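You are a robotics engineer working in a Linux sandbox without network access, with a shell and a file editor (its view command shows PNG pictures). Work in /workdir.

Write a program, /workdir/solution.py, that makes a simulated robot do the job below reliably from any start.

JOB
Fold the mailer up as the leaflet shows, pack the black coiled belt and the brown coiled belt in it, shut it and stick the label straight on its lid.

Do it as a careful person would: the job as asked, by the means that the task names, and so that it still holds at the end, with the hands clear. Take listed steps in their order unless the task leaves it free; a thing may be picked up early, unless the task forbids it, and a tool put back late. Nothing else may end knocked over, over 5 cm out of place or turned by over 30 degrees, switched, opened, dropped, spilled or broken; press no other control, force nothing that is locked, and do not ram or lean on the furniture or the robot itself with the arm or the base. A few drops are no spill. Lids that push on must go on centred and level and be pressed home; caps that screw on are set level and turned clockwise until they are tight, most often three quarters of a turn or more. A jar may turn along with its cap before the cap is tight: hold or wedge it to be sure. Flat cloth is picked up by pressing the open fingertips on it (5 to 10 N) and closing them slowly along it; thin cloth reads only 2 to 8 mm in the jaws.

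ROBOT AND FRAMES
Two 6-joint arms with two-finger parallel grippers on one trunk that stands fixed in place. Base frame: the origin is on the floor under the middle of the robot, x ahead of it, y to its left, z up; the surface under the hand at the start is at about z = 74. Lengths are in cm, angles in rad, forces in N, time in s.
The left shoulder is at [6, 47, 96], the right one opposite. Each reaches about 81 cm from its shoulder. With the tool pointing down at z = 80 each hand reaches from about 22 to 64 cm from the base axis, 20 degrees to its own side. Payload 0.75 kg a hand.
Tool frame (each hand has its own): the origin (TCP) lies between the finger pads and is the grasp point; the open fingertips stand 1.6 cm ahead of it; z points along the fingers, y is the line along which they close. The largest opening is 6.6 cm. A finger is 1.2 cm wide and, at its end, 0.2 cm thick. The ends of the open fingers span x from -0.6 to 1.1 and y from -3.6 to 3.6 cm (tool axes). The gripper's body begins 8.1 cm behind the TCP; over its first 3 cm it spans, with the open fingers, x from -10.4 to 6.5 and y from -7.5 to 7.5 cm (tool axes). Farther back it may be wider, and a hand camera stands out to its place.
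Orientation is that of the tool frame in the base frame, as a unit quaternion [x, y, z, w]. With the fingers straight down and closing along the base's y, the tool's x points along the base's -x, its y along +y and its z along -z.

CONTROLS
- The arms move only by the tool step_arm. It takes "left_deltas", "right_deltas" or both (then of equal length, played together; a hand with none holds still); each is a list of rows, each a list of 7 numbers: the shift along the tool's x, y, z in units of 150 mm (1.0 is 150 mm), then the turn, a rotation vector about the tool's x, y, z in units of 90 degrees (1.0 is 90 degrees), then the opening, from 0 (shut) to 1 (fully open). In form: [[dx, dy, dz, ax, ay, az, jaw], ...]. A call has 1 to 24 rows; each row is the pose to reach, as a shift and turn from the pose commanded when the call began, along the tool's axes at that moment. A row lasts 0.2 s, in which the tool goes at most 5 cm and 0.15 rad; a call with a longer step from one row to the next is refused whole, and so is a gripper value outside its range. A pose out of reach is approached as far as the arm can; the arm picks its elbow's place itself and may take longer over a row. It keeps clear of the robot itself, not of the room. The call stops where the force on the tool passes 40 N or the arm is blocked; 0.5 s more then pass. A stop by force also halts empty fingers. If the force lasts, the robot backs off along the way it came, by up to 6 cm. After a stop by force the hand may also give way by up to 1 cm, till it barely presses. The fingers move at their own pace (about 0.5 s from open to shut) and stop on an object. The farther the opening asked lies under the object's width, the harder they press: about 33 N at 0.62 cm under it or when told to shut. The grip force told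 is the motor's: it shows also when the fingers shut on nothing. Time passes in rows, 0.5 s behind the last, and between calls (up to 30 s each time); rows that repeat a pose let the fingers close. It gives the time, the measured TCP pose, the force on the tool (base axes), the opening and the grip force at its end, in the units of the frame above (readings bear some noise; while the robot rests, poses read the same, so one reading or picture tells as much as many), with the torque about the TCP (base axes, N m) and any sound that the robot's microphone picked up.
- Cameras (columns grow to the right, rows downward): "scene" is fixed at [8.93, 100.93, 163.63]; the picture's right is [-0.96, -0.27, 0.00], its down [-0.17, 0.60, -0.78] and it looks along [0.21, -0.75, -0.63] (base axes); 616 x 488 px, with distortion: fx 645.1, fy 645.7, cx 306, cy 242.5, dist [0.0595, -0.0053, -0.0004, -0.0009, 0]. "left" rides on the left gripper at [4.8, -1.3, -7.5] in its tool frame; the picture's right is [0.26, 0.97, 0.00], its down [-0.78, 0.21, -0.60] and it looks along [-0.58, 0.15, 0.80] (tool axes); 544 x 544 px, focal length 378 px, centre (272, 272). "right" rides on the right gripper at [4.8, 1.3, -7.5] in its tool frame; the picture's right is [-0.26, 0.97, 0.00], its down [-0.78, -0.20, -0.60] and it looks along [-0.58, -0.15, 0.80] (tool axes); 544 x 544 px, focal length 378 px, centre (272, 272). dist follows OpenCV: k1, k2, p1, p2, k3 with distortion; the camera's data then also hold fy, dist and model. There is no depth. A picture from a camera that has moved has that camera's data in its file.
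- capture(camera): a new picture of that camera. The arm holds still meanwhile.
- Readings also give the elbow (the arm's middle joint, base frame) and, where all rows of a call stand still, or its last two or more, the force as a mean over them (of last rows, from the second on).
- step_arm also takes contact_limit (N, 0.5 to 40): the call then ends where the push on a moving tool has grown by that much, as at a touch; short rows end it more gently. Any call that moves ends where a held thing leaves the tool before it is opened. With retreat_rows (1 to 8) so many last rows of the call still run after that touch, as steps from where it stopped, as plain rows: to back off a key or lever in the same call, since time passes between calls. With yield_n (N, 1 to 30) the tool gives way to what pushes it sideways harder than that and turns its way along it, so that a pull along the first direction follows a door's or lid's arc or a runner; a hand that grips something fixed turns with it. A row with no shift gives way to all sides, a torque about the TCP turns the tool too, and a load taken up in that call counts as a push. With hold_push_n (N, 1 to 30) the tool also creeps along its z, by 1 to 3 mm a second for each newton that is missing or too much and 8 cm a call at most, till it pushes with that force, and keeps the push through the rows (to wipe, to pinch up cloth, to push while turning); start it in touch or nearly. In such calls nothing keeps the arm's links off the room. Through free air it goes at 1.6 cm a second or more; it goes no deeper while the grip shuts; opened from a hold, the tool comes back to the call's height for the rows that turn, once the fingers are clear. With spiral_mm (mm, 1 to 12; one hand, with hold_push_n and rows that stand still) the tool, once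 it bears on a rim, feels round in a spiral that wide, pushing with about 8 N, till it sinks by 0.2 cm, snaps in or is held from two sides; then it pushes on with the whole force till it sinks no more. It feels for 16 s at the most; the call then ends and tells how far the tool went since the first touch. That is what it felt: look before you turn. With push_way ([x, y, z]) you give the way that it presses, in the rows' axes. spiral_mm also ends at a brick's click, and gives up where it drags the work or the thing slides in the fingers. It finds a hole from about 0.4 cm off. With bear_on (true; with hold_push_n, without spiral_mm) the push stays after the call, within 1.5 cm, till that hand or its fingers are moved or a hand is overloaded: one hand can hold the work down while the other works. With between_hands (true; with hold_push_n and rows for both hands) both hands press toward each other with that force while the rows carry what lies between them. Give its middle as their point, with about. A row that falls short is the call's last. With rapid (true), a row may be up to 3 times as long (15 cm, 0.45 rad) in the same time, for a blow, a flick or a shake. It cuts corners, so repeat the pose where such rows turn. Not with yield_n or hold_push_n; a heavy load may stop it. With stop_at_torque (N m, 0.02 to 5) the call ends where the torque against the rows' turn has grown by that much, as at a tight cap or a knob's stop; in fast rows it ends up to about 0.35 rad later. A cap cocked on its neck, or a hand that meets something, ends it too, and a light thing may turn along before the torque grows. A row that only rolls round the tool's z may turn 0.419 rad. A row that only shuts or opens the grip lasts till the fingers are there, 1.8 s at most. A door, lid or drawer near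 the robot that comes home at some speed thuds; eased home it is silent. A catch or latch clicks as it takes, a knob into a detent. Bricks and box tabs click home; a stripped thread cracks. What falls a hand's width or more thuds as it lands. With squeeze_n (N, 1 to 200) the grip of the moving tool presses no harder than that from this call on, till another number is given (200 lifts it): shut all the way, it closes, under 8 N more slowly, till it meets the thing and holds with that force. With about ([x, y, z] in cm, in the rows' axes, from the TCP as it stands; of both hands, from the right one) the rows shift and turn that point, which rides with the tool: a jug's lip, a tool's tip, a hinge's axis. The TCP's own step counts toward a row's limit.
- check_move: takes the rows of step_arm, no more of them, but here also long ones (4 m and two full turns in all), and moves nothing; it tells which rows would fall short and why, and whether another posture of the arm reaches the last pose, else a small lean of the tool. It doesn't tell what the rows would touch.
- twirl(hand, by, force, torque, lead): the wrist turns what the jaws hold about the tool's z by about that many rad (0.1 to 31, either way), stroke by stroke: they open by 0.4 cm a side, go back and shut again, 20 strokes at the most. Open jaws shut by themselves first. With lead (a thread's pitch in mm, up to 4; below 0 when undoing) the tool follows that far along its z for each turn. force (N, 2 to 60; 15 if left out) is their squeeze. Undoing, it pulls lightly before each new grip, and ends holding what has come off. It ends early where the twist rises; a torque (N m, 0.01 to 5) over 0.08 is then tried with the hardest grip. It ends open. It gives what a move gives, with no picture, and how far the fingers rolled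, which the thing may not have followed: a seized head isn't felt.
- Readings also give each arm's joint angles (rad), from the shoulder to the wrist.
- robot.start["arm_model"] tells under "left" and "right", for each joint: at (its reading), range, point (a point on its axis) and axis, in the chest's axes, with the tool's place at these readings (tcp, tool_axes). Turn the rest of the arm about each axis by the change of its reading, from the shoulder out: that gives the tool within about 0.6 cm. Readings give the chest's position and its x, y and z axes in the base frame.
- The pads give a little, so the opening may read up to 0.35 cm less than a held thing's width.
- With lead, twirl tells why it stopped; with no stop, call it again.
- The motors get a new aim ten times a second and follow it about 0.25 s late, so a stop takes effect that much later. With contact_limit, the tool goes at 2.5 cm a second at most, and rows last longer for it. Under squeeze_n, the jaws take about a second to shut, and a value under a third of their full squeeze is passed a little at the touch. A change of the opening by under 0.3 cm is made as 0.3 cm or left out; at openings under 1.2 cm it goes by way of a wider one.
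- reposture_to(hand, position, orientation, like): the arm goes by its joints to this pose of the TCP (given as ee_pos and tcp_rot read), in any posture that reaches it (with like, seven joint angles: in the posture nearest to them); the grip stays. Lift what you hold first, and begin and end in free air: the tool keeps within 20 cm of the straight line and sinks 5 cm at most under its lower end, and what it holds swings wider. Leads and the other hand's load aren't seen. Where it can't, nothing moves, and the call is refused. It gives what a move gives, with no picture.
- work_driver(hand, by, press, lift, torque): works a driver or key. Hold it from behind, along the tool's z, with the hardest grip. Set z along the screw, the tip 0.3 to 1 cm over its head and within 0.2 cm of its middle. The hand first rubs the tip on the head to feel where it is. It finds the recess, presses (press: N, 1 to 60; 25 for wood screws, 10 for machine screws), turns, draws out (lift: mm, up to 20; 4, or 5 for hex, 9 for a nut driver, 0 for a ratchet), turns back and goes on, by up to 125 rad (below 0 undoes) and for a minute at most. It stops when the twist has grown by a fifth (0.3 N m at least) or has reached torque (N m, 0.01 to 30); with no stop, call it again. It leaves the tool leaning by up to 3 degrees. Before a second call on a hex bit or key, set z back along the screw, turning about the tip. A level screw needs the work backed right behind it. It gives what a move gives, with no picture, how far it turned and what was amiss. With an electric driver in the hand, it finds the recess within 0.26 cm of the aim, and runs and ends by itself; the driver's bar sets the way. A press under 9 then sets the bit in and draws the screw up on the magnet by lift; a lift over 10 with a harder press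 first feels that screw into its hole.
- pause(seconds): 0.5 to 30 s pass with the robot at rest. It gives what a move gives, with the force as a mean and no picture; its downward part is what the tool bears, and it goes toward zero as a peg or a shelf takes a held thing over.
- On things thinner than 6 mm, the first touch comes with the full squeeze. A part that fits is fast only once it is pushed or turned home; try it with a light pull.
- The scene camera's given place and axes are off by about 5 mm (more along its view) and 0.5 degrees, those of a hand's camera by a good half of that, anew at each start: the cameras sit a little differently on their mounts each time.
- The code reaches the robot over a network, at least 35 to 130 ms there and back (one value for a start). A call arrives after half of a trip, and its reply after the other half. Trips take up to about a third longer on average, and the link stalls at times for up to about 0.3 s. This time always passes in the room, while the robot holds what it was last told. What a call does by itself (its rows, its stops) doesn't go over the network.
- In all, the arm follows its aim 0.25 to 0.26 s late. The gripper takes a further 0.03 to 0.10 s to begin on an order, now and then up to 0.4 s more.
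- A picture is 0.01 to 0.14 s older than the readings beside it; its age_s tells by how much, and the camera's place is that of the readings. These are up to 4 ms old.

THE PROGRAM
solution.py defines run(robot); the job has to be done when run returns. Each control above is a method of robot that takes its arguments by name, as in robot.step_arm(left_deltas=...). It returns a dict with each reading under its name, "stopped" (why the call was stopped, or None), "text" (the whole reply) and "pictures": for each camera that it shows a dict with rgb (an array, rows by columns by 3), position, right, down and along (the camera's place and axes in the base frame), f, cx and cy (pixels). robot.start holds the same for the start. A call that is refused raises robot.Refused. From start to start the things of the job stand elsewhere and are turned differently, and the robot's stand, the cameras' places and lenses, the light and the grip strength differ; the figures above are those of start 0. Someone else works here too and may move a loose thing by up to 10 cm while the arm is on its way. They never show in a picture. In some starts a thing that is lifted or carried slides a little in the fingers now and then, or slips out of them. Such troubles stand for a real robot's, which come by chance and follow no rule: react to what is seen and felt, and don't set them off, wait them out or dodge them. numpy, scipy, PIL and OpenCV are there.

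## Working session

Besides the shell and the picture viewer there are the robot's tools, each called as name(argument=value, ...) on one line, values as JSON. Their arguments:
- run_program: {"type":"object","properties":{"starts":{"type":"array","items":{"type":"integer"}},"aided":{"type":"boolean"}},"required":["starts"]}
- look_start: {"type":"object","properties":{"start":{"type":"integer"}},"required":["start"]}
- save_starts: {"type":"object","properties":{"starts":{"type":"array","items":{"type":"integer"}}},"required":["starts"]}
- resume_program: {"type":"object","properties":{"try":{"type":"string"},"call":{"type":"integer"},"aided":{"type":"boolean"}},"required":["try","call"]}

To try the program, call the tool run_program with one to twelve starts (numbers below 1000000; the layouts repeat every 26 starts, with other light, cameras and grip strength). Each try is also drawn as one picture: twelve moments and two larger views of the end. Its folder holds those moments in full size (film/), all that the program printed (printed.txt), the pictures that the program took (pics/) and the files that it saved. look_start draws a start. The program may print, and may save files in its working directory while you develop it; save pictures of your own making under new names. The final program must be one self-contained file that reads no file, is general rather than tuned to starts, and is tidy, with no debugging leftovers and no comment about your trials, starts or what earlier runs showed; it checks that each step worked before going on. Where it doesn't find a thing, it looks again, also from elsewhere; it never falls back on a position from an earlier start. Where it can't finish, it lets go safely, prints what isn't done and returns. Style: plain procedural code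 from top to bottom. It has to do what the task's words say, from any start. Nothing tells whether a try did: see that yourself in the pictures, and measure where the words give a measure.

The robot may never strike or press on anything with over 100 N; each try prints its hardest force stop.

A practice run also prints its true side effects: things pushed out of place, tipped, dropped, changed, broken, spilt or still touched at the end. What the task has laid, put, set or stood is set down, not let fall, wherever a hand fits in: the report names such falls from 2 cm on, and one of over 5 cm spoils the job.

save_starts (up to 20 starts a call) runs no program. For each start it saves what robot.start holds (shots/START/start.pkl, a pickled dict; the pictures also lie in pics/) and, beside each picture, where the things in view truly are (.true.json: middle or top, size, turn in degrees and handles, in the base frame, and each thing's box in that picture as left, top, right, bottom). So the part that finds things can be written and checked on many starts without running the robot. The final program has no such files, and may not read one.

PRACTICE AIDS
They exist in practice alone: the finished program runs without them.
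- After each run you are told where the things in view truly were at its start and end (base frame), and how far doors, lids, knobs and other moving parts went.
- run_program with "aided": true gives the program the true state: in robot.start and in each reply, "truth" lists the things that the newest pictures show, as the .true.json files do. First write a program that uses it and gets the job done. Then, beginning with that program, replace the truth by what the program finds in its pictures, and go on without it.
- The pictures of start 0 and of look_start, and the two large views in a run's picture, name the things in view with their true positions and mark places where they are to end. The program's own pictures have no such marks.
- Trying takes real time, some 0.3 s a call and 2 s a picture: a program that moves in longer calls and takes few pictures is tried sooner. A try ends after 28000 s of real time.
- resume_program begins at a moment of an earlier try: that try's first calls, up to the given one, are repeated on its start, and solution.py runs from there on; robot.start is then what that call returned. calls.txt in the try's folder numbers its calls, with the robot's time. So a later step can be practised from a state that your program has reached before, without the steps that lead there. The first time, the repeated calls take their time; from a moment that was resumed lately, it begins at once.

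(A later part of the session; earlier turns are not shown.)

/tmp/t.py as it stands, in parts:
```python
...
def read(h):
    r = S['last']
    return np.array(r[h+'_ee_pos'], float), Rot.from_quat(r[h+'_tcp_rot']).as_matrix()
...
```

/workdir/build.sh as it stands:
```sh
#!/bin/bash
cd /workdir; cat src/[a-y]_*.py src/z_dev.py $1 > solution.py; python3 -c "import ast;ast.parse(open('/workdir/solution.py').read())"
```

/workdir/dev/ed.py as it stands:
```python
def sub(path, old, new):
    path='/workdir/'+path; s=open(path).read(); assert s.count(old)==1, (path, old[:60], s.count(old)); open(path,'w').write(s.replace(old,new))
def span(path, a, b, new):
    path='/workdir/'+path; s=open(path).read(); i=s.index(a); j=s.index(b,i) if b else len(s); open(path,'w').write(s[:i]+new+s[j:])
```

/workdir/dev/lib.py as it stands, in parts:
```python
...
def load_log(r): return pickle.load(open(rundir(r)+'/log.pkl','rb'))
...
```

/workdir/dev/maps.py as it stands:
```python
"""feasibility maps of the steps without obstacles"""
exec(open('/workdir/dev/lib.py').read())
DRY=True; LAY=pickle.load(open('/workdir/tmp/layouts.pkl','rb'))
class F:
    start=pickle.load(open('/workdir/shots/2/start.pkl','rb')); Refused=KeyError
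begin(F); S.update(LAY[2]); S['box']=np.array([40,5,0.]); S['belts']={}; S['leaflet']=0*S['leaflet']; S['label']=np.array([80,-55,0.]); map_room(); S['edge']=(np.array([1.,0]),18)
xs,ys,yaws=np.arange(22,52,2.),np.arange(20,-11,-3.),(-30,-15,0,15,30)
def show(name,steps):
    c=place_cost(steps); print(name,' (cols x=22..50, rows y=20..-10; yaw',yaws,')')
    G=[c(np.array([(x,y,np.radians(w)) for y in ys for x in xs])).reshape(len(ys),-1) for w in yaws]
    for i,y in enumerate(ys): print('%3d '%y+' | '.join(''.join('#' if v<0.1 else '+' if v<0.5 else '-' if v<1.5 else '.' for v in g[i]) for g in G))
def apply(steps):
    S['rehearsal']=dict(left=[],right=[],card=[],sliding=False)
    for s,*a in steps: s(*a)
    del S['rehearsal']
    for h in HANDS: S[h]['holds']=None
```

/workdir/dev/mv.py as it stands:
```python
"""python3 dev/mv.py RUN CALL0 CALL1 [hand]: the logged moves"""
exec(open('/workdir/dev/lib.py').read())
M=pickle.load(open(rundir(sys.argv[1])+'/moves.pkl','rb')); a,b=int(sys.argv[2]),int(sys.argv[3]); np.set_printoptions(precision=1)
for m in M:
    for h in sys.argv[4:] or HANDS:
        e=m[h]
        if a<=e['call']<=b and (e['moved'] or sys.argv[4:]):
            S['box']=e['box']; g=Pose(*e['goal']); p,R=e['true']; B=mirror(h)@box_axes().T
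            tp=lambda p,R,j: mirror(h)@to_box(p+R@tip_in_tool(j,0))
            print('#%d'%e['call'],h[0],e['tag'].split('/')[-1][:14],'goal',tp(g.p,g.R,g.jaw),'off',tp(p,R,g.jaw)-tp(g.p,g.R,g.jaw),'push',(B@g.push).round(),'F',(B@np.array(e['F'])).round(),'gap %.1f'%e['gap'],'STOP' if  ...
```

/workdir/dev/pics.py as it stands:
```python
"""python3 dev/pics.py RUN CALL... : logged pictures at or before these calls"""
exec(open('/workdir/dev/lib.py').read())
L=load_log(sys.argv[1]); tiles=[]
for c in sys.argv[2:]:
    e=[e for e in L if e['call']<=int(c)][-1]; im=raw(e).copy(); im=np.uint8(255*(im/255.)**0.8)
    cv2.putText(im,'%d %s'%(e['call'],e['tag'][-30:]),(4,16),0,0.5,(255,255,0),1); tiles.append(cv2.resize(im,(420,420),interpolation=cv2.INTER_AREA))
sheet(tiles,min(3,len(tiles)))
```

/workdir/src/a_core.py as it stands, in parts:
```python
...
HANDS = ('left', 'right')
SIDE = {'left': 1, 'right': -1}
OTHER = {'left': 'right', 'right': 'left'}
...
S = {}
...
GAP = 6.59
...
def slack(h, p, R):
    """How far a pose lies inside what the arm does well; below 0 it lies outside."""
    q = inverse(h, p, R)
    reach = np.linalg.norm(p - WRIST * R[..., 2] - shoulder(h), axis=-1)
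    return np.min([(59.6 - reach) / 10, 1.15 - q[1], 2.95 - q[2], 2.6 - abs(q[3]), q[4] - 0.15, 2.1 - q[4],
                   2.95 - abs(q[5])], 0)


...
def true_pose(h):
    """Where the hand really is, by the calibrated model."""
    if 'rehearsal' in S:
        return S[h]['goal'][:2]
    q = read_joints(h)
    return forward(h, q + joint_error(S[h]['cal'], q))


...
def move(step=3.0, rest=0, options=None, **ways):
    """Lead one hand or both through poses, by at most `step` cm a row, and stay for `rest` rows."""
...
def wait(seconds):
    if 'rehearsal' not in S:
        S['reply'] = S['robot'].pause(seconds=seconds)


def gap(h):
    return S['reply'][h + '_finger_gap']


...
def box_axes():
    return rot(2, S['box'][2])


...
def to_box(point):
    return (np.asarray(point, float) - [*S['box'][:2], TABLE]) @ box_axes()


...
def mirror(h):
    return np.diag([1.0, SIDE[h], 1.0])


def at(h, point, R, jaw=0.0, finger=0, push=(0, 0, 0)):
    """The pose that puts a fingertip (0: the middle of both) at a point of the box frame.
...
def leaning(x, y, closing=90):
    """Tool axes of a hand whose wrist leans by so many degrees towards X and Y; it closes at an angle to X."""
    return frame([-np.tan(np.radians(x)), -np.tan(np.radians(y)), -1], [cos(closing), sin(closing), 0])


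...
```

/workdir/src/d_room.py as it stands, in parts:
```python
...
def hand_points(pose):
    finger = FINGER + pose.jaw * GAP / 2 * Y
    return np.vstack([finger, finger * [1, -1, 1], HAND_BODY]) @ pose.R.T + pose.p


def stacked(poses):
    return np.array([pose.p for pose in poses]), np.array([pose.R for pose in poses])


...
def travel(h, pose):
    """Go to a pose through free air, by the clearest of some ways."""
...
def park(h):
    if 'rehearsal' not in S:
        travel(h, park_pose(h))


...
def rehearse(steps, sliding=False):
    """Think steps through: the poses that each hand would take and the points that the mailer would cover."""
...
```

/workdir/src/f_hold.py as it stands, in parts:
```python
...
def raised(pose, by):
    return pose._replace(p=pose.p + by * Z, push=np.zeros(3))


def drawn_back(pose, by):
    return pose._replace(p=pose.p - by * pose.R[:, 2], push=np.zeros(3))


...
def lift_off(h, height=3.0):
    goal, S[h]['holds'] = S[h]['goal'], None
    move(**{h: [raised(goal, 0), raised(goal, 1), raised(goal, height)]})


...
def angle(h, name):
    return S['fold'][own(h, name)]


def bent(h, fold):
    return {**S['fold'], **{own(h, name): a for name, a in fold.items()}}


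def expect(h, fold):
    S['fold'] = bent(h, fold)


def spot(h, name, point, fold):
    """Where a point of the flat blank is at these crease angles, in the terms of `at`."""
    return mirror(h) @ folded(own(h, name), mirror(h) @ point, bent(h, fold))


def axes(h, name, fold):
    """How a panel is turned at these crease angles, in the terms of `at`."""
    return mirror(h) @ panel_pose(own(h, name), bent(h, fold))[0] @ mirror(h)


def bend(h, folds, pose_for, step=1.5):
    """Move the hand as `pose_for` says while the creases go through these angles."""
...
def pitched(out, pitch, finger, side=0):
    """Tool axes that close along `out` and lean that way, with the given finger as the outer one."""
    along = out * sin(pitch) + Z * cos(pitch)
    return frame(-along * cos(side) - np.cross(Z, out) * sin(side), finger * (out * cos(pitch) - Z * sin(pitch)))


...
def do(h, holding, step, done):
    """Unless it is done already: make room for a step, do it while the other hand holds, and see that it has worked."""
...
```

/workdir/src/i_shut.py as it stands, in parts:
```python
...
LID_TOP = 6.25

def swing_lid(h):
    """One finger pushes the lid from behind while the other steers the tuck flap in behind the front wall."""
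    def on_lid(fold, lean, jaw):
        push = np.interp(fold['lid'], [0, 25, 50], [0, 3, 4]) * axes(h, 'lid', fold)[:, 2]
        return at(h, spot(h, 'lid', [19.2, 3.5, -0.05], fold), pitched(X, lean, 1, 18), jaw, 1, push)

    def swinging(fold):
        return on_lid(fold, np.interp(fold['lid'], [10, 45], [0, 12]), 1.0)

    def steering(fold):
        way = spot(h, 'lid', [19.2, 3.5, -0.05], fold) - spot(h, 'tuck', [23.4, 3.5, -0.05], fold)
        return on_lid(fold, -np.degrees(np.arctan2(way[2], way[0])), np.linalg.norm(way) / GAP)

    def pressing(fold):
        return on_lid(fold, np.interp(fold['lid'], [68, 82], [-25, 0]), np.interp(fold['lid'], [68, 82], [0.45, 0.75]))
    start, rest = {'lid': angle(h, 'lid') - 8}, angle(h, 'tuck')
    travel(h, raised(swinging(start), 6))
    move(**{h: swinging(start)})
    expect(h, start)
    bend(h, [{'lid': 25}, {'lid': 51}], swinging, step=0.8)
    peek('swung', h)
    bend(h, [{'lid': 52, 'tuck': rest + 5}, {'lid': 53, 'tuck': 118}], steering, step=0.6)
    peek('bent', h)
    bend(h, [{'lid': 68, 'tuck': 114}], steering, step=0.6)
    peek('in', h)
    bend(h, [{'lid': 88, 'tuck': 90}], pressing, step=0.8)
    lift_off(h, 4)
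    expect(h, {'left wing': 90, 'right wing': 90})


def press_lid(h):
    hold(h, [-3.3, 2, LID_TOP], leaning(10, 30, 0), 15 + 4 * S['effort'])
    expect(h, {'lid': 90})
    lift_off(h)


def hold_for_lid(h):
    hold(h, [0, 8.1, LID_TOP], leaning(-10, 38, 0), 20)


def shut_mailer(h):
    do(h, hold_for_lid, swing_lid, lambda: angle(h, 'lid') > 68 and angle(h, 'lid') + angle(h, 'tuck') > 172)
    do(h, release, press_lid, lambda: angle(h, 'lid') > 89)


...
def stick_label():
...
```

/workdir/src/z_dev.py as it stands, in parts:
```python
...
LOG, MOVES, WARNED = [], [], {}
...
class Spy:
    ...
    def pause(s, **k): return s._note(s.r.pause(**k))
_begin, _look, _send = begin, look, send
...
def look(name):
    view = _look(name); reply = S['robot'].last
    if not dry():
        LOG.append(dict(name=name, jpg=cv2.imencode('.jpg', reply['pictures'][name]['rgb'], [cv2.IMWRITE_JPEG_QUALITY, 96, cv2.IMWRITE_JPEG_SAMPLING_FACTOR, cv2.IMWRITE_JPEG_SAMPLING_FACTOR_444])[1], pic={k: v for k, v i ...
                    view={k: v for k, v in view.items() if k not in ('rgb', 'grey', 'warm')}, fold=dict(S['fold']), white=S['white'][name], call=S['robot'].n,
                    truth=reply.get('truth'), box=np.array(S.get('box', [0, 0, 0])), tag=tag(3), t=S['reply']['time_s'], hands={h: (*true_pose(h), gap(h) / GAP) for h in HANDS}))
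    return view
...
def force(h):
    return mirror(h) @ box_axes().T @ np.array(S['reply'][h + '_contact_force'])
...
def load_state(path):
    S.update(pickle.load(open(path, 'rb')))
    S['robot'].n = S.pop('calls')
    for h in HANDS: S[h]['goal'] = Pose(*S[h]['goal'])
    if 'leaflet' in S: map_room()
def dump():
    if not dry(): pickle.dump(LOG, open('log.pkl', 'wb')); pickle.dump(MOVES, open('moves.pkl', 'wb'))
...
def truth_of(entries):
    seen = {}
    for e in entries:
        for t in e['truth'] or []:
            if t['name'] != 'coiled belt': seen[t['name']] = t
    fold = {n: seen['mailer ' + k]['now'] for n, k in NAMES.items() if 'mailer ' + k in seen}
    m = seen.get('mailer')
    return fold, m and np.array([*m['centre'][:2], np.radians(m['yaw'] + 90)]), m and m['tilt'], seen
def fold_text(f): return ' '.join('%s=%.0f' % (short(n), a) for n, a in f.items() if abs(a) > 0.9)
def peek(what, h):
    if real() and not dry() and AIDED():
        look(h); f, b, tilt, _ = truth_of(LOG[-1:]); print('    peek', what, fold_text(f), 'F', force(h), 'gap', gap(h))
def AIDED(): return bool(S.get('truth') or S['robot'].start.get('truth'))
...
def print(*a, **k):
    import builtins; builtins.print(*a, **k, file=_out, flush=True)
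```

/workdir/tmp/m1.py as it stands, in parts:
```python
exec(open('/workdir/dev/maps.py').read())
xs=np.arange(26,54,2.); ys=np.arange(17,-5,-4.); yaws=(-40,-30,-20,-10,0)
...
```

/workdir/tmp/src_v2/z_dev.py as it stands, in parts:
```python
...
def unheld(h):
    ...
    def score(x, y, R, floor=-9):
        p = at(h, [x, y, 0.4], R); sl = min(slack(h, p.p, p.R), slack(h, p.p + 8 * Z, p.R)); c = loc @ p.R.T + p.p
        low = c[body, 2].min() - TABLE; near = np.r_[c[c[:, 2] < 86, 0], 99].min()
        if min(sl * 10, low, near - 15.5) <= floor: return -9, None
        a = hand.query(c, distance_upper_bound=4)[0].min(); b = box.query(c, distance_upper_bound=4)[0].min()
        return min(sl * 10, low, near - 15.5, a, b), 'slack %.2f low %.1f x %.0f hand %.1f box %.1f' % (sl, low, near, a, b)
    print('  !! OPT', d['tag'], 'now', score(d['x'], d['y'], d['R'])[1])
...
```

```bash
cd /workdir; cat runs/074_start22/out.txt | cut -c1-200; echo; cat runs/074_start2/out.txt | cut -c1-200
```

```text
    calibrate/calibrate calibrated 0.6
  >> pick_up_back_wall ('left',) [31.1  6.2  2.9] 0.0
    raise_back_wall/drag drag left [-1.5, 0, 0.28] 0.0
raise_back_wall t=108 #58 moved [ 1.1  1.2 23.1] |  
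  >> pick_up_back_wall ('left',) [31.2  6.4 -2.1] 0.0
    raise_back_wall/drag drag left [-1.5, -4.5, 0.28] 0.0
raise_back_wall t=134 #71 moved [-0.7  1.5 25.1] |  
  >> pick_up_back_wall ('left',) [31.5  6.9  2.9] 0.0
    raise_back_wall/drag drag left [-1.5, -4.5, 0.28] 0.0
raise_back_wall t=162 #84 moved [-1.2  1.1 19.1] |  
    pick_up_back_wall/pry pry -0.29 45.0 0.04
  >> crease_back_wall ('left',) [44.3  5.  -6.1] 0.03
raise_back_wall t=232 #116 moved [ 0.2 -0.7  2.1] |  
raise_back_wall t=256 #124 moved [ 0.3 -0.5  1. ] | lbe=25 
    pry_front_wall/pry pry 0.02 66.0 -0.35
stand_front_wall t=288 #143 moved [ 0.  -0.3  0. ] | front=28 
stand_front_wall t=324 #156 moved [ 0.2  0.1 -2. ] |  
  >> overfold_back_wall ('left',) [42.   3.6 -1. ] 0.0
    stand_back_wall/drag drag left [-1.5, 4.5, 0.28] 0.0
stand_back_wall t=357 #170 moved [ 0.8  0.4 -0. ] |  
stand_back_wall t=408 #184 moved [-1.3  1.  -6. ] | lbe=-20 
build_side t=462 #204 moved [-0.1 -0.3 -1. ] | front=73 back=71 lfe=82 rbe=-6 
build_side t=480 #213 moved [0. 0. 0.] |  
  >> right_back_wall ('left',) [39.4  2.7 -4. ] 0.0
    build_side/drag drag left [1.5, 0, 0.28] 0.01
build_side t=522 #229 moved [ 1.7  1.1 -4. ] |  
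  >> right_back_wall ('left',) [40.1  5.8 -0. ] 0.0
    build_side/drag drag left [1.5, 0, 0.28] 0.01
build_side t=560 #244 moved [ 0.1 -0.5 -5. ] |  
build_side t=587 #257 moved [-0.1 -0.1  0. ] |  
    lift_side_wall/pry pry 0.04 50.0 -0.62
build_side t=634 #279 moved [ 0.1 -0.1 -1. ] | li=15 
  ** build_side/roll_side_wall t=653 heard : click
build_side t=670 #293 moved [0. 0. 1.] | front=88 back=88 li=96 
build_side/take_over t=698 #304 moved [0. 0. 0.] | lfe=89 lbe=89 lt=83 
build_side t=751 #322 moved [0.  0.1 1. ] | rfe=83 
  >> lift_side_wall ('right',) [42.2  5.2  8. ] 0.0
build_side t=774 #330 moved [ 0.   0.1 -1. ] |  
    lift_side_wall/pry pry 0.08 50.0 -0.84
build_side t=828 #354 moved [0.1 0.1 1. ] | ri=15 
build_side t=862 #368 moved [-0.2  0.  -1. ] | rt=58 
Trying to lock the right wall: roll side wall did not work
back_off t=884 #377 moved [ 0.3 -0.1  0. ] |  
build_side/take_over t=908 #386 moved [0.  0.1 0. ] |  
  ** build_side/roll_side_wall t=926 stopped in row 5 (right hand) : the force on the tool passed its limit at 40 N (the readings are from 
Trying to lock the right wall: stopped in row 5 (right hand): the force on the tool passed its limit at 40 N (the readings are from after the stop); the commanded pose is now the measured one
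back_off t=955 #403 moved [1.  0.7 2. ] | lt=91 li=88 
build_side/take_over t=979 #412 moved [0.  0.1 0. ] | rfe=83 ri=25 
build_side t=1012 #425 moved [0.2 0.1 1. ] | ri=25 
Trying to lock the right wall: roll side wall did not work
back_off t=1033 #434 moved [0.  0.1 0. ] |  
build_side/take_over t=1058 #443 moved [-0.1  0.2  0. ] |  
Trying to lock the right wall: row 8 steps farther than a row can; nothing moved
back_off t=1088 #454 moved [0.2 0.  0. ] |  
TROUBLE could not lock the right wall

    calibrate/calibrate calibrated 0.61
  ** move_belt/travel t=122 stopped in row 1 (left hand) : the held thing left the tool; the commanded pose is now the measured o
Trying to put the black belt aside: a belt has slipped from the fingers
clear_belts_away/back_off t=140 #75 moved [0. 0. 0.] |  
    pick_up_back_wall/pry pry -0.05 45.0 0.12
  >> crease_back_wall ('left',) [45.2  7.2 -5.4] 0.04
raise_back_wall t=236 #117 moved [-0.7 -0.1 -6. ] | lbe=24 
raise_back_wall t=262 #125 moved [ 0.1 -0.6 -1. ] |  
    pry_front_wall/pry pry -0.18 55.0 -1.39
stand_front_wall t=294 #144 moved [ 0.2 -0.1  0. ] | front=9 
stand_front_wall t=333 #158 moved [ 0.6  0.  -4. ] | front=82 
  >> overfold_back_wall ('left',) [40.4  5.4 -0.3] 0.0
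    stand_back_wall/drag drag left [-1.5, 4.5, 0.28] 0.0
stand_back_wall t=367 #172 moved [ 1.2  0.4 -9. ] | back=52 
stand_back_wall t=409 #184 moved [ -1.2   1.5 -12. ] | lbe=-11 
  >> fold_ears ('left',) [44.4  5.3 -5.3] 0.0
    build_side/drag drag left [-1.5, 4.5, 0.28] 0.43
build_side t=444 #199 moved [-0.5 -0.4 -7. ] | back=80 
  >> fold_ears ('left',) [42.9  4.9 -4.3] 0.0
    build_side/drag drag left [-1.5, 4.5, 0.28] 0.04
build_side t=482 #214 moved [ 0.8  0.  -7. ] |  
  >> fold_ears ('left',) [43.7  4.9 -3.3] 0.0
    build_side/drag drag left [-1.5, 4.5, 0.28] 0.04
build_side t=520 #229 moved [ 0.  0. -8.] |  
build_side t=573 #249 moved [ 0.1 -0.1  0. ] | front=72 back=69 lfe=83 rbe=-5 
build_side t=592 #258 moved [ 0.1 -0.1 -2. ] | front=82 
  >> right_back_wall ('left',) [41.9  4.7 -1.3] 0.0
    build_side/drag drag left [1.5, 0, 0.28] 0.01
build_side t=635 #274 moved [ 1.3  0.4 -9. ] |  
  >> right_back_wall ('left',) [41.2  5.1 -2.3] 0.0
    build_side/drag drag left [1.5, 0, 0.28] 0.01
build_side t=672 #289 moved [ 1.1  0.3 -6. ] |  
  >> right_back_wall ('left',) [42.3  4.4 -0.3] 0.0
    build_side/drag drag left [1.5, 0, 0.28] 0.01
build_side t=708 #304 moved [ 0.6  0.1 -7. ] |  
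build_side t=733 #317 moved [0.1 0.1 0. ] |  
    lift_side_wall/pry pry 0.07 50.0 -0.93
build_side t=779 #339 moved [-0.1 -0.3  0. ] | li=20 
  ** build_side/roll_side_wall t=799 heard : click
build_side t=812 #353 moved [-0.1  0.1  0. ] | front=88 back=88 li=98 
build_side/take_over t=840 #364 moved [0.  0.2 0. ] | lfe=89 lt=82 
  >> fold_ears ('right',) [33.8 13.6  8.7] 0.0
build_side t=867 #373 moved [0.4 0.  1. ] |  
build_side t=918 #390 moved [-0.1  0.1  0. ] |  
  >> lift_side_wall ('right',) [37.1 11.7 17.7] 0.04
build_side t=941 #398 moved [-0.2  0.  -1. ] | rfe=78 
    lift_side_wall/pry pry 0.03 50.0 -0.75
build_side t=995 #422 moved [0.1 0.  0. ] | rfe=84 
  ** build_side/roll_side_wall t=1015 heard : click
build_side t=1029 #436 moved [-0.1  0.   0. ] | rt=82 ri=98 
fold_lid_flaps t=1068 #448 moved [0.1 0.1 0. ] | lid=-1 tuck=67 
  >> fold_wing ('right',) [37.  10.8 12.6] 0.0
fold_lid_flaps t=1092 #456 moved [0. 0. 1.] |  
fold_lid_flaps t=1128 #467 moved [0.1 0.  0. ] | rw=100 
fold_lid_flaps/take_over t=1149 #475 moved [ 0.1 -0.3  0. ] | rfe=90 
fold_lid_flaps t=1188 #487 moved [ 0.  -0.1  0. ] | lw=99 
make_room_to_finish t=1204 #493 moved [0. 0. 0.] |  
pack_belts/pack_belt t=1248 #511 moved [0. 0. 0.] |  
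pack_belts/pack_belt t=1292 #530 moved [0. 0. 0.] |  
    peek swung front=90 lid=31 tuck=52 lw=99 lt=86 rfe=89 rbe=90 rw=99 ro=90 rt=83 ri=97 F [ 5.    6.61 28.4 ] gap 6.65
    peek bent front=90 lid=36 tuck=99 lw=99 lt=86 rfe=89 rbe=90 rw=99 ro=90 rt=83 ri=97 F [-1.22  4.31 14.5 ] gap 5.27
    peek in front=90 lid=54 tuck=95 lw=99 lt=86 rfe=89 rbe=89 rw=99 ro=90 rt=83 ri=97 F [-4.29  6.08 16.3 ] gap 5.41
  ** shut_mailer/swing_lid t=1326 stopped in row 10 (left hand) : the force on the tool passed its limit at 40 N (the readings are from 
  ** shut_mailer/swing_lid t=1327 stopped in row 2 (left hand) : the held thing left the tool; the commanded pose is now the measured o
Trying to shut the lid: stopped in row 10 (left hand): the force on the tool passed its limit at 40 N (the readings are from after the stop); the commanded pose is now the measured one
shut_lid/back_off t=1351 #556 moved [ 2.2  0.  -2. ] | lid=37 tuck=47 
    peek swung front=90 lid=55 tuck=53 lw=99 lt=86 rfe=89 rbe=89 rw=99 ro=90 rt=84 ri=95 F [ 1.67 -0.34  3.5 ] gap 6.6
    peek bent front=90 lid=62 tuck=94 lw=99 lt=86 rfe=89 rbe=89 rw=99 ro=90 rt=84 ri=95 F [-3.22  2.2   4.7 ] gap 2.6
    peek in front=90 lid=74 tuck=86 lw=99 lt=86 rfe=89 rbe=89 rw=99 ro=90 rt=84 ri=95 F [-3.22 -0.77  4.9 ] gap 2.65
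shut_lid/shut_mailer t=1397 #577 moved [ 0.1 -0.1 -1. ] | lid=47 tuck=43 lw=99 rw=99 ri=95 
Trying to shut the lid: swing lid did not work
shut_lid/back_off t=1418 #586 moved [ 0.   0.1 -1. ] |  
    peek swung front=90 lid=56 tuck=44 lw=99 lt=86 rfe=90 rbe=90 rw=99 ro=90 rt=84 ri=95 F [ 1.49 -0.76  3.3 ] gap 6.6
    peek bent front=90 lid=64 tuck=90 lw=99 lt=86 rfe=89 rbe=89 rw=99 ro=90 rt=84 ri=95 F [-2.69  2.08  2.8 ] gap 2.48
    peek in front=90 lid=74 tuck=85 lw=99 lt=86 rfe=89 rbe=89 rw=99 ro=90 rt=84 ri=95 F [-2.78 -0.85  3.9 ] gap 2.81
shut_lid/shut_mailer t=1467 #608 moved [0.1 0.2 0. ] | lid=49 tuck=43 lw=99 rw=99 
Trying to shut the lid: swing lid did not work
shut_lid/back_off t=1488 #617 moved [0. 0. 0.] |  
    peek swung front=90 lid=55 tuck=43 lw=99 lt=86 rfe=90 rbe=90 rw=99 ro=90 rt=84 ri=95 F [ 1.44 -1.06  3.3 ] gap 6.6
    peek bent front=90 lid=64 tuck=88 lw=99 lt=86 rfe=89 rbe=89 rw=99 ro=90 rt=84 ri=95 F [-2.66  1.67  2.7 ] gap 2.71
    peek in front=90 lid=75 tuck=83 lw=99 lt=86 rfe=89 rbe=89 rw=99 ro=90 rt=84 ri=95 F [-3.13 -1.09  4.3 ] gap 2.71
shut_lid/shut_mailer t=1536 #639 moved [ 0.2  0.3 -1. ] | lid=50 tuck=42 lw=99 rw=99 
Trying to shut the lid: swing lid did not work
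shut_lid/back_off t=1557 #648 moved [0.  0.1 0. ] |  
TROUBLE could not shut the lid
```

```bash
cd /workdir; python3 dev/mv.py 074_start22 354 368 right; echo; python3 dev/mv.py 074_start2 422 436 right; echo; python3 dev/mv.py 074_start22 279 293 left; echo;  python3 dev/mv.py 074_start2 339 353 left; python3 - <<'E'
import pickle,numpy as np
np.set_printoptions(precision=2,suppress=True)
for r,c in (('22',354),('22',368),('22',279),('2',422),('2',339)):
    s=pickle.load(open(f'/workdir/runs/074_start{r}/s{c}.pkl','rb')); print(r,c,s['box']*[1,1,57.3],{k:round(v) for k,v in s['fold'].items()})
E
ls runs/074_start22 runs/074_start22/film; python3 dev/pics.py 074_start22 351 354 365 368
```

```text
#355 r travel goal [-1.3 18.4  9.5] off [-0.  -0.1 -0. ] push [0. 0. 0.] F [ 2. -1.  1.] gap 6.6 
#356 r travel goal [-1.  18.2  7.1] off [-0.1 -0.   0.1] push [0. 0. 0.] F [ 7. -4. -3.] gap 6.6 
#357 r roll_side_wall goal [-1.   7.8  2.6] off [ 0.4 -0.2  0.6] push [0. 0. 0.] F [ 10. -10.  -1.] gap 2.7 
#358 r roll_side_wall goal [-1.   8.   2.5] off [ 0.3 -0.3  0.7] push [0. 0. 0.] F [ 9. -9. -1.] gap 2.4 
#359 r roll_side_wall goal [-1.   8.5  3. ] off [ 0.2 -0.4  0.5] push [0. 0. 0.] F [ 10. -10.  -2.] gap 1.5 
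#360 r roll_side_wall goal [-1.   8.5  3. ] off [ 0.2 -0.3  0.4] push [0. 0. 0.] F [ 9. -9. -4.] gap 1.5 
#361 r roll_side_wall goal [-1.   8.5  2. ] off [ 0.1 -0.4  0.9] push [  0.   0. -10.] F [-2.  2. 18.] gap 1.6 
#362 r roll_side_wall goal [-1.   8.5  2. ] off [ 0.3 -0.7  1.1] push [0. 0. 0.] F [-1. -1. -0.] gap 2.7 
#363 r let_go goal [-2.   8.5  8.9] off [ 0.  -0.2  0.2] push [0. 0. 0.] F [ 1. -1. -4.] gap 2.7 
#364 r travel goal [-7.1  7.6 22.6] off [-0.1  0.1 -0. ] push [0. 0. 0.] F [ 3. -6. -1.] gap 6.6 
#366 r travel goal [-3.2 15.9 18.9] off [-0.   0.2  0.2] push [0. 0. 0.] F [-1. -0.  2.] gap 6.6 
#367 r travel goal [-1.6 17.8 18.4] off [-0.  0.  0.] push [0. 0. 0.] F [1. 1. 3.] gap 6.6 

#423 r travel goal [-1.2 18.9  9.1] off [-0.1  0.1 -0.3] push [0. 0. 0.] F [ 6. -4. -2.] gap 6.5 
#424 r travel goal [-1.  18.4  7.1] off [-0.1  0.1 -0.3] push [0. 0. 0.] F [ 8. -7. -2.] gap 6.5 
#425 r roll_side_wall goal [-1.   7.8  2.6] off [ 0.2 -0.1  0.2] push [0. 0. 0.] F [ 11. -10.  -0.] gap 2.9 
#426 r roll_side_wall goal [-1.   8.   2.5] off [ 0.  -0.1  0.1] push [0. 0. 0.] F [ 11. -12.  -3.] gap 2.5 
#427 r roll_side_wall goal [-1.   8.5  3. ] off [-0.1 -0.1 -0.3] push [0. 0. 0.] F [ 12. -15.  -3.] gap 0.8 
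#428 r roll_side_wall goal [-1.   8.5  3. ] off [-0.1 -0.1 -0.3] push [0. 0. 0.] F [ 11. -12.  -3.] gap 0.8 
#429 r roll_side_wall goal [-1.   8.5  2. ] off [-0.2 -0.1 -0.3] push [  0.   0. -10.] F [-1. -0. 12.] gap 0.9 
#430 r roll_side_wall goal [-1.   8.5  2. ] off [ 0.1  0.1 -0.4] push [0. 0. 0.] F [ 1. -1. -4.] gap 2.7 
#431 r let_go goal [-2.   8.5  8.9] off [ 0.1 -0.1 -0.4] push [0. 0. 0.] F [ 1. -2. -5.] gap 2.7 
#432 r travel goal [-7.4  7.5 22.5] off [-0.1  0.  -0.6] push [0. 0. 0.] F [ 5. -8. -1.] gap 6.5 
#434 r travel goal [-2.6 17.9 17. ] off [ 0.2  0.3 -0.2] push [0. 0. 0.] F [0. 0. 2.] gap 6.5 
#435 r travel goal [-1.3 19.5 16.4] off [ 0.1  0.2 -0.2] push [0. 0. 0.] F [1. 0. 2.] gap 6.5 

#280 l travel goal [-1.2 18.5  8.9] off [-0.  -0.1  0. ] push [0. 0. 0.] F [ 2. -0. -0.] gap 6.6 
#281 l travel goal [-1.  18.2  7.1] off [-0.2  0.   0. ] push [0. 0. 0.] F [ 4. -3. -1.] gap 6.6 
#282 l roll_side_wall goal [-1.   7.8  2.6] off [ 0.1 -0.1  0.4] push [0. 0. 0.] F [ 1. -2.  4.] gap 2.9 
#283 l roll_side_wall goal [-1.   8.   2.5] off [ 0.  -0.3  0.4] push [0. 0. 0.] F [ 1. -2.  3.] gap 2.5 
#284 l roll_side_wall goal [-1.   8.5  3. ] off [-0.  -0.1  0.2] push [0. 0. 0.] F [ 5. -6. -6.] gap 0.8 
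#285 l roll_side_wall goal [-1.   8.5  3. ] off [-0.  -0.1  0.2] push [0. 0. 0.] F [ 4. -5. -6.] gap 0.9 
#286 l roll_side_wall goal [-1.   8.5  2. ] off [-0.  -0.1  0.2] push [  0.   0. -10.] F [ 1. -1. 15.] gap 0.9 
#287 l roll_side_wall goal [-1.   8.5  2. ] off [ 0.3 -0.   0.1] push [0. 0. 0.] F [ 1. -2. -3.] gap 2.7 
#288 l let_go goal [-2.   8.5  8.9] off [ 0.  -0.1 -0. ] push [0. 0. 0.] F [ 1. -1. -4.] gap 2.7 
#289 l travel goal [-7.4  5.9 22.8] off [ 0.   0.2 -0.2] push [0. 0. 0.] F [ 3. -4. -1.] gap 6.6 
#291 l travel goal [-4.  14.6 19.1] off [ 0.1 -0.   0.1] push [0. 0. 0.] F [-4.  3. -1.] gap 6.6 
#292 l travel goal [-1.8 18.4 17.8] off [-0.1  0.1  0.1] push [0. 0. 0.] F [-0. -0.  2.] gap 6.6 

#340 l travel goal [-1.2 18.4  9.2] off [-0.1  0.  -0. ] push [0. 0. 0.] F [ 8. -3. -2.] gap 6.5 
#341 l travel goal [-1. 18.  7.] off [-0.1  0.1 -0.1] push [0. 0. 0.] F [ 7. -4. -2.] gap 6.5 
#342 l roll_side_wall goal [-1.   7.8  2.6] off [ 0.2 -0.   0.1] push [0. 0. 0.] F [ 0. -1.  4.] gap 2.9 
#343 l roll_side_wall goal [-1.   8.   2.5] off [ 0.1  0.1 -0. ] push [0. 0. 0.] F [ 0. -1.  2.] gap 2.5 
#344 l roll_side_wall goal [-1.   8.5  3. ] off [ 0.1  0.1 -0.3] push [0. 0. 0.] F [ 8. -7. -7.] gap 0.8 
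#345 l roll_side_wall goal [-1.   8.5  3. ] off [-0.   0.1 -0.3] push [0. 0. 0.] F [ 7. -7. -6.] gap 0.9 
#346 l roll_side_wall goal [-1.   8.5  2. ] off [-0.   0.1 -0.1] push [  0.   0. -10.] F [-0. -1. 12.] gap 0.9 
#347 l roll_side_wall goal [-1.   8.5  2. ] off [0.3 0.1 0.1] push [0. 0. 0.] F [-1. -0. -3.] gap 2.6 
#348 l let_go goal [-2.   8.5  8.9] off [ 0.1  0.2 -0.1] push [0. 0. 0.] F [ 1.  0. -4.] gap 2.6 
#349 l travel goal [-7.4  8.6 21.5] off [-0.1  0.  -0.1] push [0. 0. 0.] F [ 1. -1. -3.] gap 6.4 
#350 l travel goal [-7.6  8.6 22.1] off [ 0.   0.1 -0.1] push [0. 0. 0.] F [ 1. -3. -3.] gap 6.4 
#352 l travel goal [-1.8 18.3 17.9] off [-0.2  0.2 -0. ] push [0. 0. 0.] F [ 1. -1.  3.] gap 6.4 
22 354 [42.32  5.45  7.96] {'floor': 0, 'front': 89, 'back': 89, 'lid': -1, 'tuck': 0, 'left front ear': 89, 'left back ear': 89, 'left wing': 1, 'left outer': 90, 'left top': 87, 'left inner': 94, 'right front ear': 85, 'right back ear': 88, 'right wing': -1, 'right outer': 50, 'right top': 45, 'right inner': 15}
22 368 [42.12  5.45  6.96] {'floor': 0, 'front': 89, 'back': 89, 'lid': -1, 'tuck': 0, 'left front ear': 90, 'left back ear': 90, 'left wing': 1, 'left outer': 90, 'left top': 89, 'left inner': 91, 'right front ear': 86, 'right back ear': 88, 'right wing': -1, 'right outer': 90, 'right top': 58, 'right inner': 90}
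22 279 [40.22  5.15 -6.04] {'floor': 0, 'front': 84, 'back': 84, 'lid': 1, 'tuck': 0, 'left front ear': 82, 'left back ear': 86, 'left wing': 2, 'left outer': 50, 'left top': 45, 'left inner': 15, 'right front ear': -1, 'right back ear': -6, 'right wing': 0, 'right outer': 0, 'right top': 0, 'right inner': 0}
2 422 [36.99 11.7  16.65] {'floor': 0, 'front': 88, 'back': 89, 'lid': 0, 'tuck': 0, 'left front ear': 90, 'left back ear': 90, 'left wing': 1, 'left outer': 90, 'left top': 85, 'left inner': 96, 'right front ear': 84, 'right back ear': 88, 'right wing': -1, 'right outer': 50, 'right top': 45, 'right inner': 12}
2 339 [42.89  4.3  -7.36] {'floor': 0, 'front': 82, 'back': 84, 'lid': 1, 'tuck': 0, 'left front ear': 83, 'left back ear': 88, 'left wing': 2, 'left outer': 50, 'left top': 45, 'left inner': 20, 'right front ear': -1, 'right back ear': -5, 'right wing': 0, 'right outer': 0, 'right top': 0, 'right inner': 0}
runs/074_start22:
calls.txt
film
film.png
log.pkl
moves.pkl
out.txt
pics
printed.txt
s116.pkl
s124.pkl
s143.pkl
s156.pkl
s170.pkl
s184.pkl
s204.pkl
s213.pkl
s229.pkl
s244.pkl
s257.pkl
s279.pkl
s293.pkl
s304.pkl
s322.pkl
s330.pkl
s354.pkl
s368.pkl
s377.pkl
s386.pkl
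s403.pkl
s412.pkl
s425.pkl
s434.pkl
s443.pkl
s454.pkl
s58.pkl
s71.pkl
s84.pkl
solution.py

runs/074_start22/film:
00_0s.png
01_42s.png
02_66s.png
03_120s.png
04_177s.png
05_260s.png
06_331s.png
07_458s.png
08_639s.png
09_841s.png
10_936s.png
11_1088s.png
```

View /workdir/tmp/s.png

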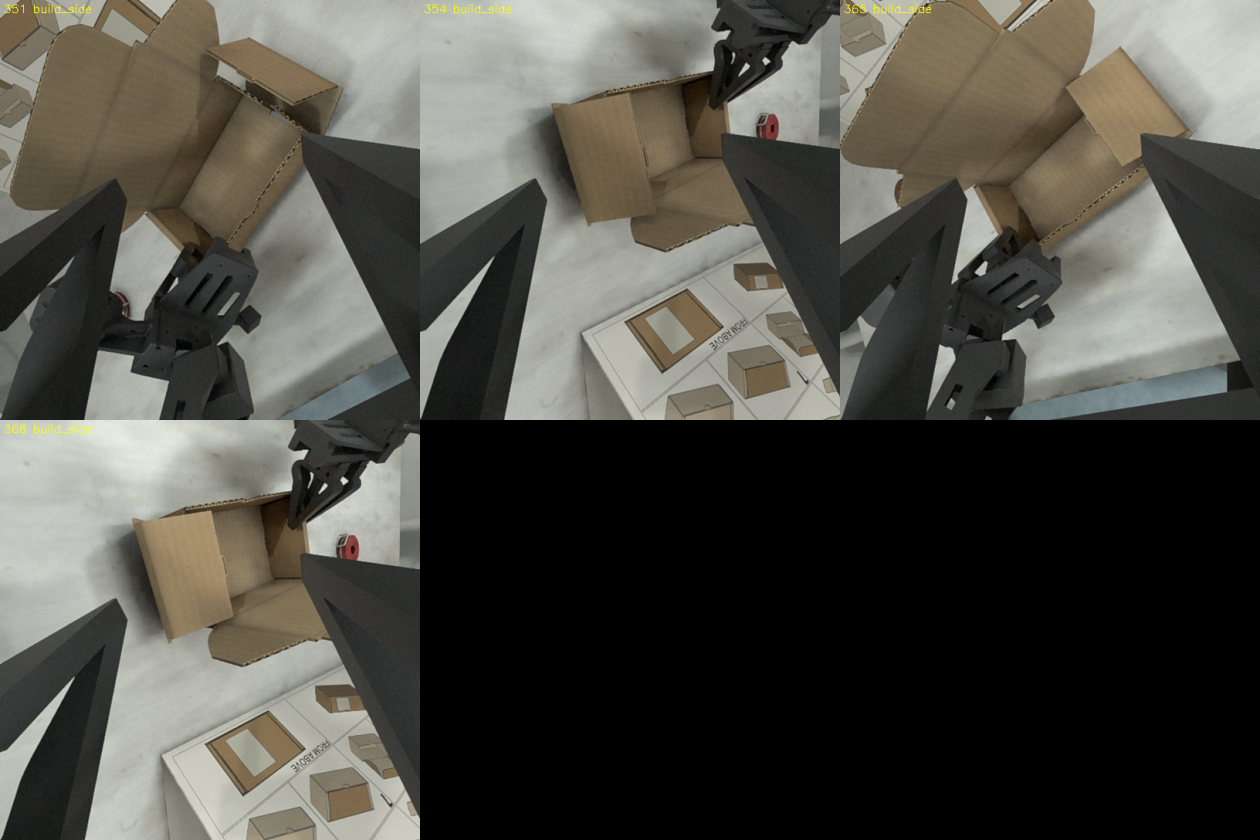

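```bash
cd /workdir; cat runs/074_start22/printed.txt | cut -c1-300 | head -40; sed -n 355,366p runs/074_start22/calls.txt | cut -c1-200; python3 - <<'E'
exec(open('/workdir/dev/lib.py').read())
L=load_log('074_start22')
for e in L:
    if 340<e['call']<380:
        print(e['call'],e['name'],[ (t['name'].replace('mailer ',''),t.get('now')) for t in e['truth'] if 'mailer' in t['name']])
e=[e for e in L if e['call']==354][0]
for t in e['truth'][:4]: print(t)
E
```

```text
355 833.2 s step_arm
356 835.6 s step_arm
357 841.1 s step_arm
358 841.9 s step_arm
359 843.3 s step_arm
360 844.9 s step_arm
361 847.2 s step_arm
362 848.7 s step_arm
363 850.5 s step_arm
364 854.0 s step_arm
365 854.1 s capture
366 859.8 s step_arm
351 right [('mailer', None), ('inside', None), ('left wall top', 86.8), ('left front ear', 89.4), ('left inner wall', 93.6), ('left outer wall', 89.6), ('left back ear', 89.4), ('left lid wing', 1.4), ('front wall', 89.0), ('back wall', 88.6), ('lid', -0.6), ('tuck flap', -0.0), ('right front ear', 85.1)]
354 right [('mailer', None), ('inside', None), ('left wall top', 87.0), ('left front ear', 89.4), ('left inner wall', 93.5), ('left outer wall', 89.6), ('left back ear', 89.4), ('left lid wing', 1.4), ('front wall', 89.0), ('back wall', 88.6), ('lid', -0.6), ('right lid wing', -1.4), ('right inner wall', 15.4)]
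365 right [('mailer', None), ('inside', None), ('left wall top', 89.0), ('left front ear', 89.5), ('left inner wall', 91.5), ('left outer wall', 89.7), ('left back ear', 89.5), ('left lid wing', 1.4), ('front wall', 89.1), ('back wall', 88.7), ('lid', -0.6), ('tuck flap', -0.0), ('right front ear', 85.5)]
368 right [('mailer', None), ('inside', None), ('left wall top', 89.1), ('left front ear', 89.5), ('left inner wall', 91.4), ('left outer wall', 89.8), ('left back ear', 89.5), ('left lid wing', 1.4), ('front wall', 89.1), ('back wall', 88.7), ('lid', -0.6), ('right lid wing', -1.4), ('right wall top', 57.9)]
375 left [('mailer', None), ('inside', None), ('tuck flap', -0.0), ('left lid wing', 1.4), ('left wall top', 88.0), ('lid', -0.5), ('left front ear', 89.4), ('left inner wall', 91.3), ('left outer wall', 89.5), ('front wall', 89.1), ('left back ear', 89.4), ('back wall', 88.7)]
377 left [('mailer', None), ('inside', None), ('left lid wing', 1.4), ('left wall top', 88.0), ('left outer wall', 89.5), ('left front ear', 89.4), ('left inner wall', 91.3), ('left back ear', 89.4), ('tuck flap', -0.0), ('lid', -0.5), ('front wall', 89.1)]
{'name': 'mailer', 'centre': [42.0, 5.7, 74.2], 'size': [17.6, 10.3, 0.3], 'yaw': -82.0, 'tilt': 0, 'foot_top_z': [74.0, 74.3]}
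{'name': 'coiled belt', 'centre': [27.1, 32.5, 74.9], 'size': [5.6, 5.2, 1.8], 'yaw': -82.0, 'tilt': 0, 'foot_top_z': [74.0, 75.8]}
{'name': 'mailer inside', 'top': [42.4, 5.7, 74.3], 'size': [13.2, 7.6], 'yaw': -82.0}
{'name': 'coiled belt', 'centre': [55.5, 34.0, 74.9], 'size': [5.6, 5.2, 1.8], 'yaw': 162.0, 'tilt': 0, 'foot_top_z': [74.0, 75.8]}
```

```bash
cd /workdir; cat dev/ed.py; python3 - <<'E'
exec(open('/workdir/dev/ed.py').read())
span('src/i_shut.py','def swing_lid(h):','def press_lid(h):','''def crease_lid(h):
    """Push the lid most of the way down, so that it stays half shut."""
    def pushing(fold, force=3):
        push = np.interp(fold['lid'], [0, 30], [0, force]) * axes(h, 'lid', fold)[:, 2]
        return at(h, spot(h, 'lid', [19.2, 0, -0.5], fold), pitched(X, np.interp(fold['lid'], [0, 60], [12, 0]), 1, 18),
                  push=push)
    start = {'lid': angle(h, 'lid') - 9}
    travel(h, raised(pushing(start, 0), 5))
    move(**{h: pushing(start, 0)})
    expect(h, start)
    bend(h, [{'lid': 35}, {'lid': 72 + 3 * S['effort']}], pushing, step=1)
    peek('creased', h)
    wait(4)
    bend(h, [{'lid': 24}], lambda fold: pushing(fold, 0))
    lift_off(h, 4)
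    expect(h, {'lid': 36})


def tuck_in(h):
    """Set the fingers astride the lid's end, bend the tuck flap between them and steer it in behind the front wall."""
    def on_lid(fold, lean, jaw, push):
        return at(h, spot(h, 'lid', [18.0, 0, -0.05], fold), pitched(X, lean, 1, 18), jaw, 1, push)

    def astride(fold):
        way = spot(h, 'lid', [18.0, 0, -0.05], fold) - spot(h, 'tuck', [23.8, 0, -0.05], fold)
        return on_lid(fold, -np.degrees(np.arctan2(way[2], way[0])), np.linalg.norm(way) / GAP,
                      np.interp(fold['tuck'], [75, 115], [0, 3]) * X)

    def pressing(fold):
        return on_lid(fold, np.interp(fold['lid'], [70, 80], [-30, 0]), np.interp(fold['lid'], [70, 80], [0.6, 0.8]), -5 * Z)
    travel(h, drawn_back(astride(bent(h, {})), 4))
    move(step=0.8, **{h: astride(bent(h, {}))})
    peek('astride', h)
    bend(h, [{'lid': 49, 'tuck': angle(h, 'tuck') + 8}], astride, step=0.5)
    peek('pressed', h)
    bend(h, [{'lid': 51, 'tuck': 116 + 3 * S['effort']}], astride, step=0.5)
    peek('bent', h)
    bend(h, [{'lid': 70, 'tuck': 112}], astride, step=0.5)
    peek('in', h)
    bend(h, [{'lid': 88, 'tuck': 90}], pressing, step=0.8)
    peek('down', h)
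    lift_off(h, 4)
    expect(h, {'left wing': 90, 'right wing': 90})


''')
sub('src/i_shut.py',"""    do(h, hold_for_lid, swing_lid, lambda""","""    do(h, hold_for_lid, crease_lid, lambda: angle(h, 'lid') > 27)
    do(h, hold_for_lid, tuck_in, lambda""")
sub('src/z_dev.py',"def dump():","""def resume(robot, path):
    spy = Spy(robot); spy.start = {**spy.start, **robot.pause(seconds=0.5)}; _begin(spy); load_state(path)
def dump():""")
sub('src/z_dev.py',"""        look(h); f, b, tilt, _ = truth_of(LOG[-1:]); print('    peek', what, fold_text(f), 'F', force(h), 'gap', gap(h))""",
"""        look(h); f, b, tilt, _ = truth_of(LOG[-1:]); g = S[h]['goal']
        print('    peek', what, fold_text({n: a for n, a in f.items() if n.split()[-1] in PEEK and n.split()[0] != OTHER[h]}), 'F', force(h), 'gap', gap(h), 'off', mirror(h) @ (to_box(true_pose(h)[0]) - to_box(g.p)))
PEEK = ['lid', 'tuck', 'front', 'back', 'outer', 'top', 'inner', 'ear']""")
E
cat > dev/x1.py <<'E'


def roll_watch(h):
    R, clicks = leaning(-8, 0, -90), S['clicks']
    def rolling(fold):
        facing = fold['outer'] + fold['top'] + fold['inner']
        point = spot(h, 'inner', [-1, 15.4 + np.interp(facing, [140, 215], [2.6, 3.9]), -0.1], fold)
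        return at(h, point, R, np.interp(facing, [200, 215], [1, (9.2 - point[1]) / GAP]), 1)
    first = {'outer': angle(h, 'outer') - 12, 'top': angle(h, 'top'), 'inner': angle(h, 'inner')}
    travel(h, rolling(first)._replace(p=rolling(first).p + 1.5 * SIDE[h] * box_axes()[:, 1]))
    expect(h, first); peek('start', h)
    for f in [{'outer': 92, 'top': 65, 'inner': 22}, {'outer': 91, 'top': 86, 'inner': 40}, {'outer': 90, 'top': 86, 'inner': 58}, {'outer': 90, 'top': 86, 'inner': 76}]:
        bend(h, [f], rolling, step=1); peek(str(f), h); look('scene')
    move(step=0.5, rest=2, **{h: at(h, [-1, 8.48, 3.0], R)}); peek('squeezed', h); look('scene')
    for z in (3.5, 4.0):
        move(step=0.3, rest=2, **{h: at(h, [-1, 8.48, z], R)}); peek('lifted', h)
    print('clicks', S['clicks'] - clicks)

def run(robot):
    t = robot.pause(seconds=0.5)['time_s']
    try:
        if t < 1000:
            resume(robot, '/workdir/runs/074_start22/s354.pkl'); roll_watch('right')
        else:
            resume(robot, '/workdir/runs/074_start2/s530.pkl'); park('left'); PEEK[:] = ['lid', 'tuck']
            shut_mailer('left'); stick_label()
            for h in HANDS: park(h)
    except Trouble as e: print('TROUBLE', e)
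    finally: dump(); import builtins; builtins.print(open('out.txt').read())
E
./build.sh dev/x1.py; python3 dev/dry.py 2 -v | tail -12
```

```text
def sub(path, old, new):
    path='/workdir/'+path; s=open(path).read(); assert s.count(old)==1, (path, old[:60], s.count(old)); open(path,'w').write(s.replace(old,new))
def span(path, a, b, new):
    path='/workdir/'+path; s=open(path).read(); i=s.index(a); j=s.index(b,i) if b else len(s); open(path,'w').write(s[:i]+new+s[j:])
  >> belt [50.4 24. ] [57. 36.]
  >> pick_up_back_wall ('left',) [26.   1.1 -2. ] 0.21
  >> raise_back_wall/drag drag left [-1.5, 4.5, 0.28] 0.0
  >> crease_back_wall ('left',) [45.   7.1 -6. ] 0.02
  >> fold_ears ('right',) [34.  14.1  6. ] 0.0
  >> roll_side_wall ('right',) [37.   9.1 10. ] 0.0
  !! ROOM r lift_side_wall/scoop/touch_down 0.5 [ 37.3 -18.3  80.2]
  !! HANDS r build_side/roll_side_wall 0.5
  !! HANDS l shut_lid/shut_mailer/crease_lid 0.4
  !! HANDS l shut_lid/shut_mailer/tuck_in 0.1
  !! HANDS l shut_mailer/tuck_in/lift_off 0.1
calls 367 pics 67 time 1057 cpu 50
```

```bash
cd /workdir; cat > dev/g1.py <<'E'
exec(open('/workdir/dev/maps.py').read())
S.update({k:v for k,v in pickle.load(open('/workdir/runs/074_start2/s530.pkl','rb')).items() if k in ('fold','box','locked')})
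print(S['box']*[1,1,57.3]); import builtins; print=builtins.print
src=open('/workdir/src/i_shut.py').read()
for y in (0,2,3.5):
  for side in (18,26):
    exec(src.replace('[19.2, 0,','[19.2, %s,'%y).replace('[18.0, 0,','[18.0, %s,'%y).replace('[23.8, 0,','[23.8, %s,'%y).replace(', 1, 18)',', 1, %d)'%side))
    need=rehearse([(crease_lid,'left'),(tuck_in,'left')]); P=need['left']; pts=np.vstack([hand_points(p) for p in P[::2]])
    out=[]
    for lx,ly,cl in ((-10,38,0),(-10,48,0),(-10,38,180),(-10,38,90),(-10,38,45),(-10,45,-90),(-10,45,-45)):
        pose=at('right',[0,8.1,LID_TOP],leaning(lx,ly,cl)); out.append('%.1f/%.2f'%(cKDTree(hand_points(pose)).query(pts)[0].min(),slack('right',pose.p,pose.R)))
    print(y,side,'slack %.2f'%slack('left',*stacked(P)).min(),out)
E
python3 dev/g1.py
```

```text
[37.19 10.4  13.65]
0 18 slack 0.30 ['0.1/0.42', '1.3/0.40', '3.3/0.42', '1.9/0.41', '2.0/0.42', '3.2/0.20', '0.9/0.41']
0 26 slack 0.09 ['0.6/0.42', '3.3/0.40', '5.5/0.42', '4.1/0.41', '3.9/0.42', '5.2/0.20', '3.0/0.41']
2 18 slack 0.27 ['0.5/0.42', '3.3/0.40', '4.9/0.42', '3.5/0.41', '3.5/0.42', '4.6/0.20', '2.9/0.41']
2 26 slack 0.05 ['2.5/0.42', '5.3/0.40', '7.0/0.42', '5.6/0.41', '5.5/0.42', '6.8/0.20', '5.0/0.41']
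3.5 18 slack 0.24 ['2.0/0.42', '4.8/0.40', '6.1/0.42', '4.7/0.41', '4.6/0.42', '5.9/0.20', '4.4/0.41']
3.5 26 slack 0.03 ['4.0/0.42', '6.8/0.40', '8.2/0.42', '6.9/0.41', '6.7/0.42', '8.1/0.20', '6.5/0.41']
```

```bash
cd /workdir; python3 - <<'E'
exec(open('/workdir/dev/ed.py').read())
s=open('src/i_shut.py').read().replace('[19.2, 0,','[19.2, 1,').replace('[18.0, 0,','[18.0, 1,').replace('[23.8, 0,','[23.8, 1,').replace('leaning(-10, 38, 0), 20)','leaning(-10, 41, 90), 20)'); open('src/i_shut.py','w').write(s)
E
./build.sh dev/x1.py
```

```text
(no output)
```

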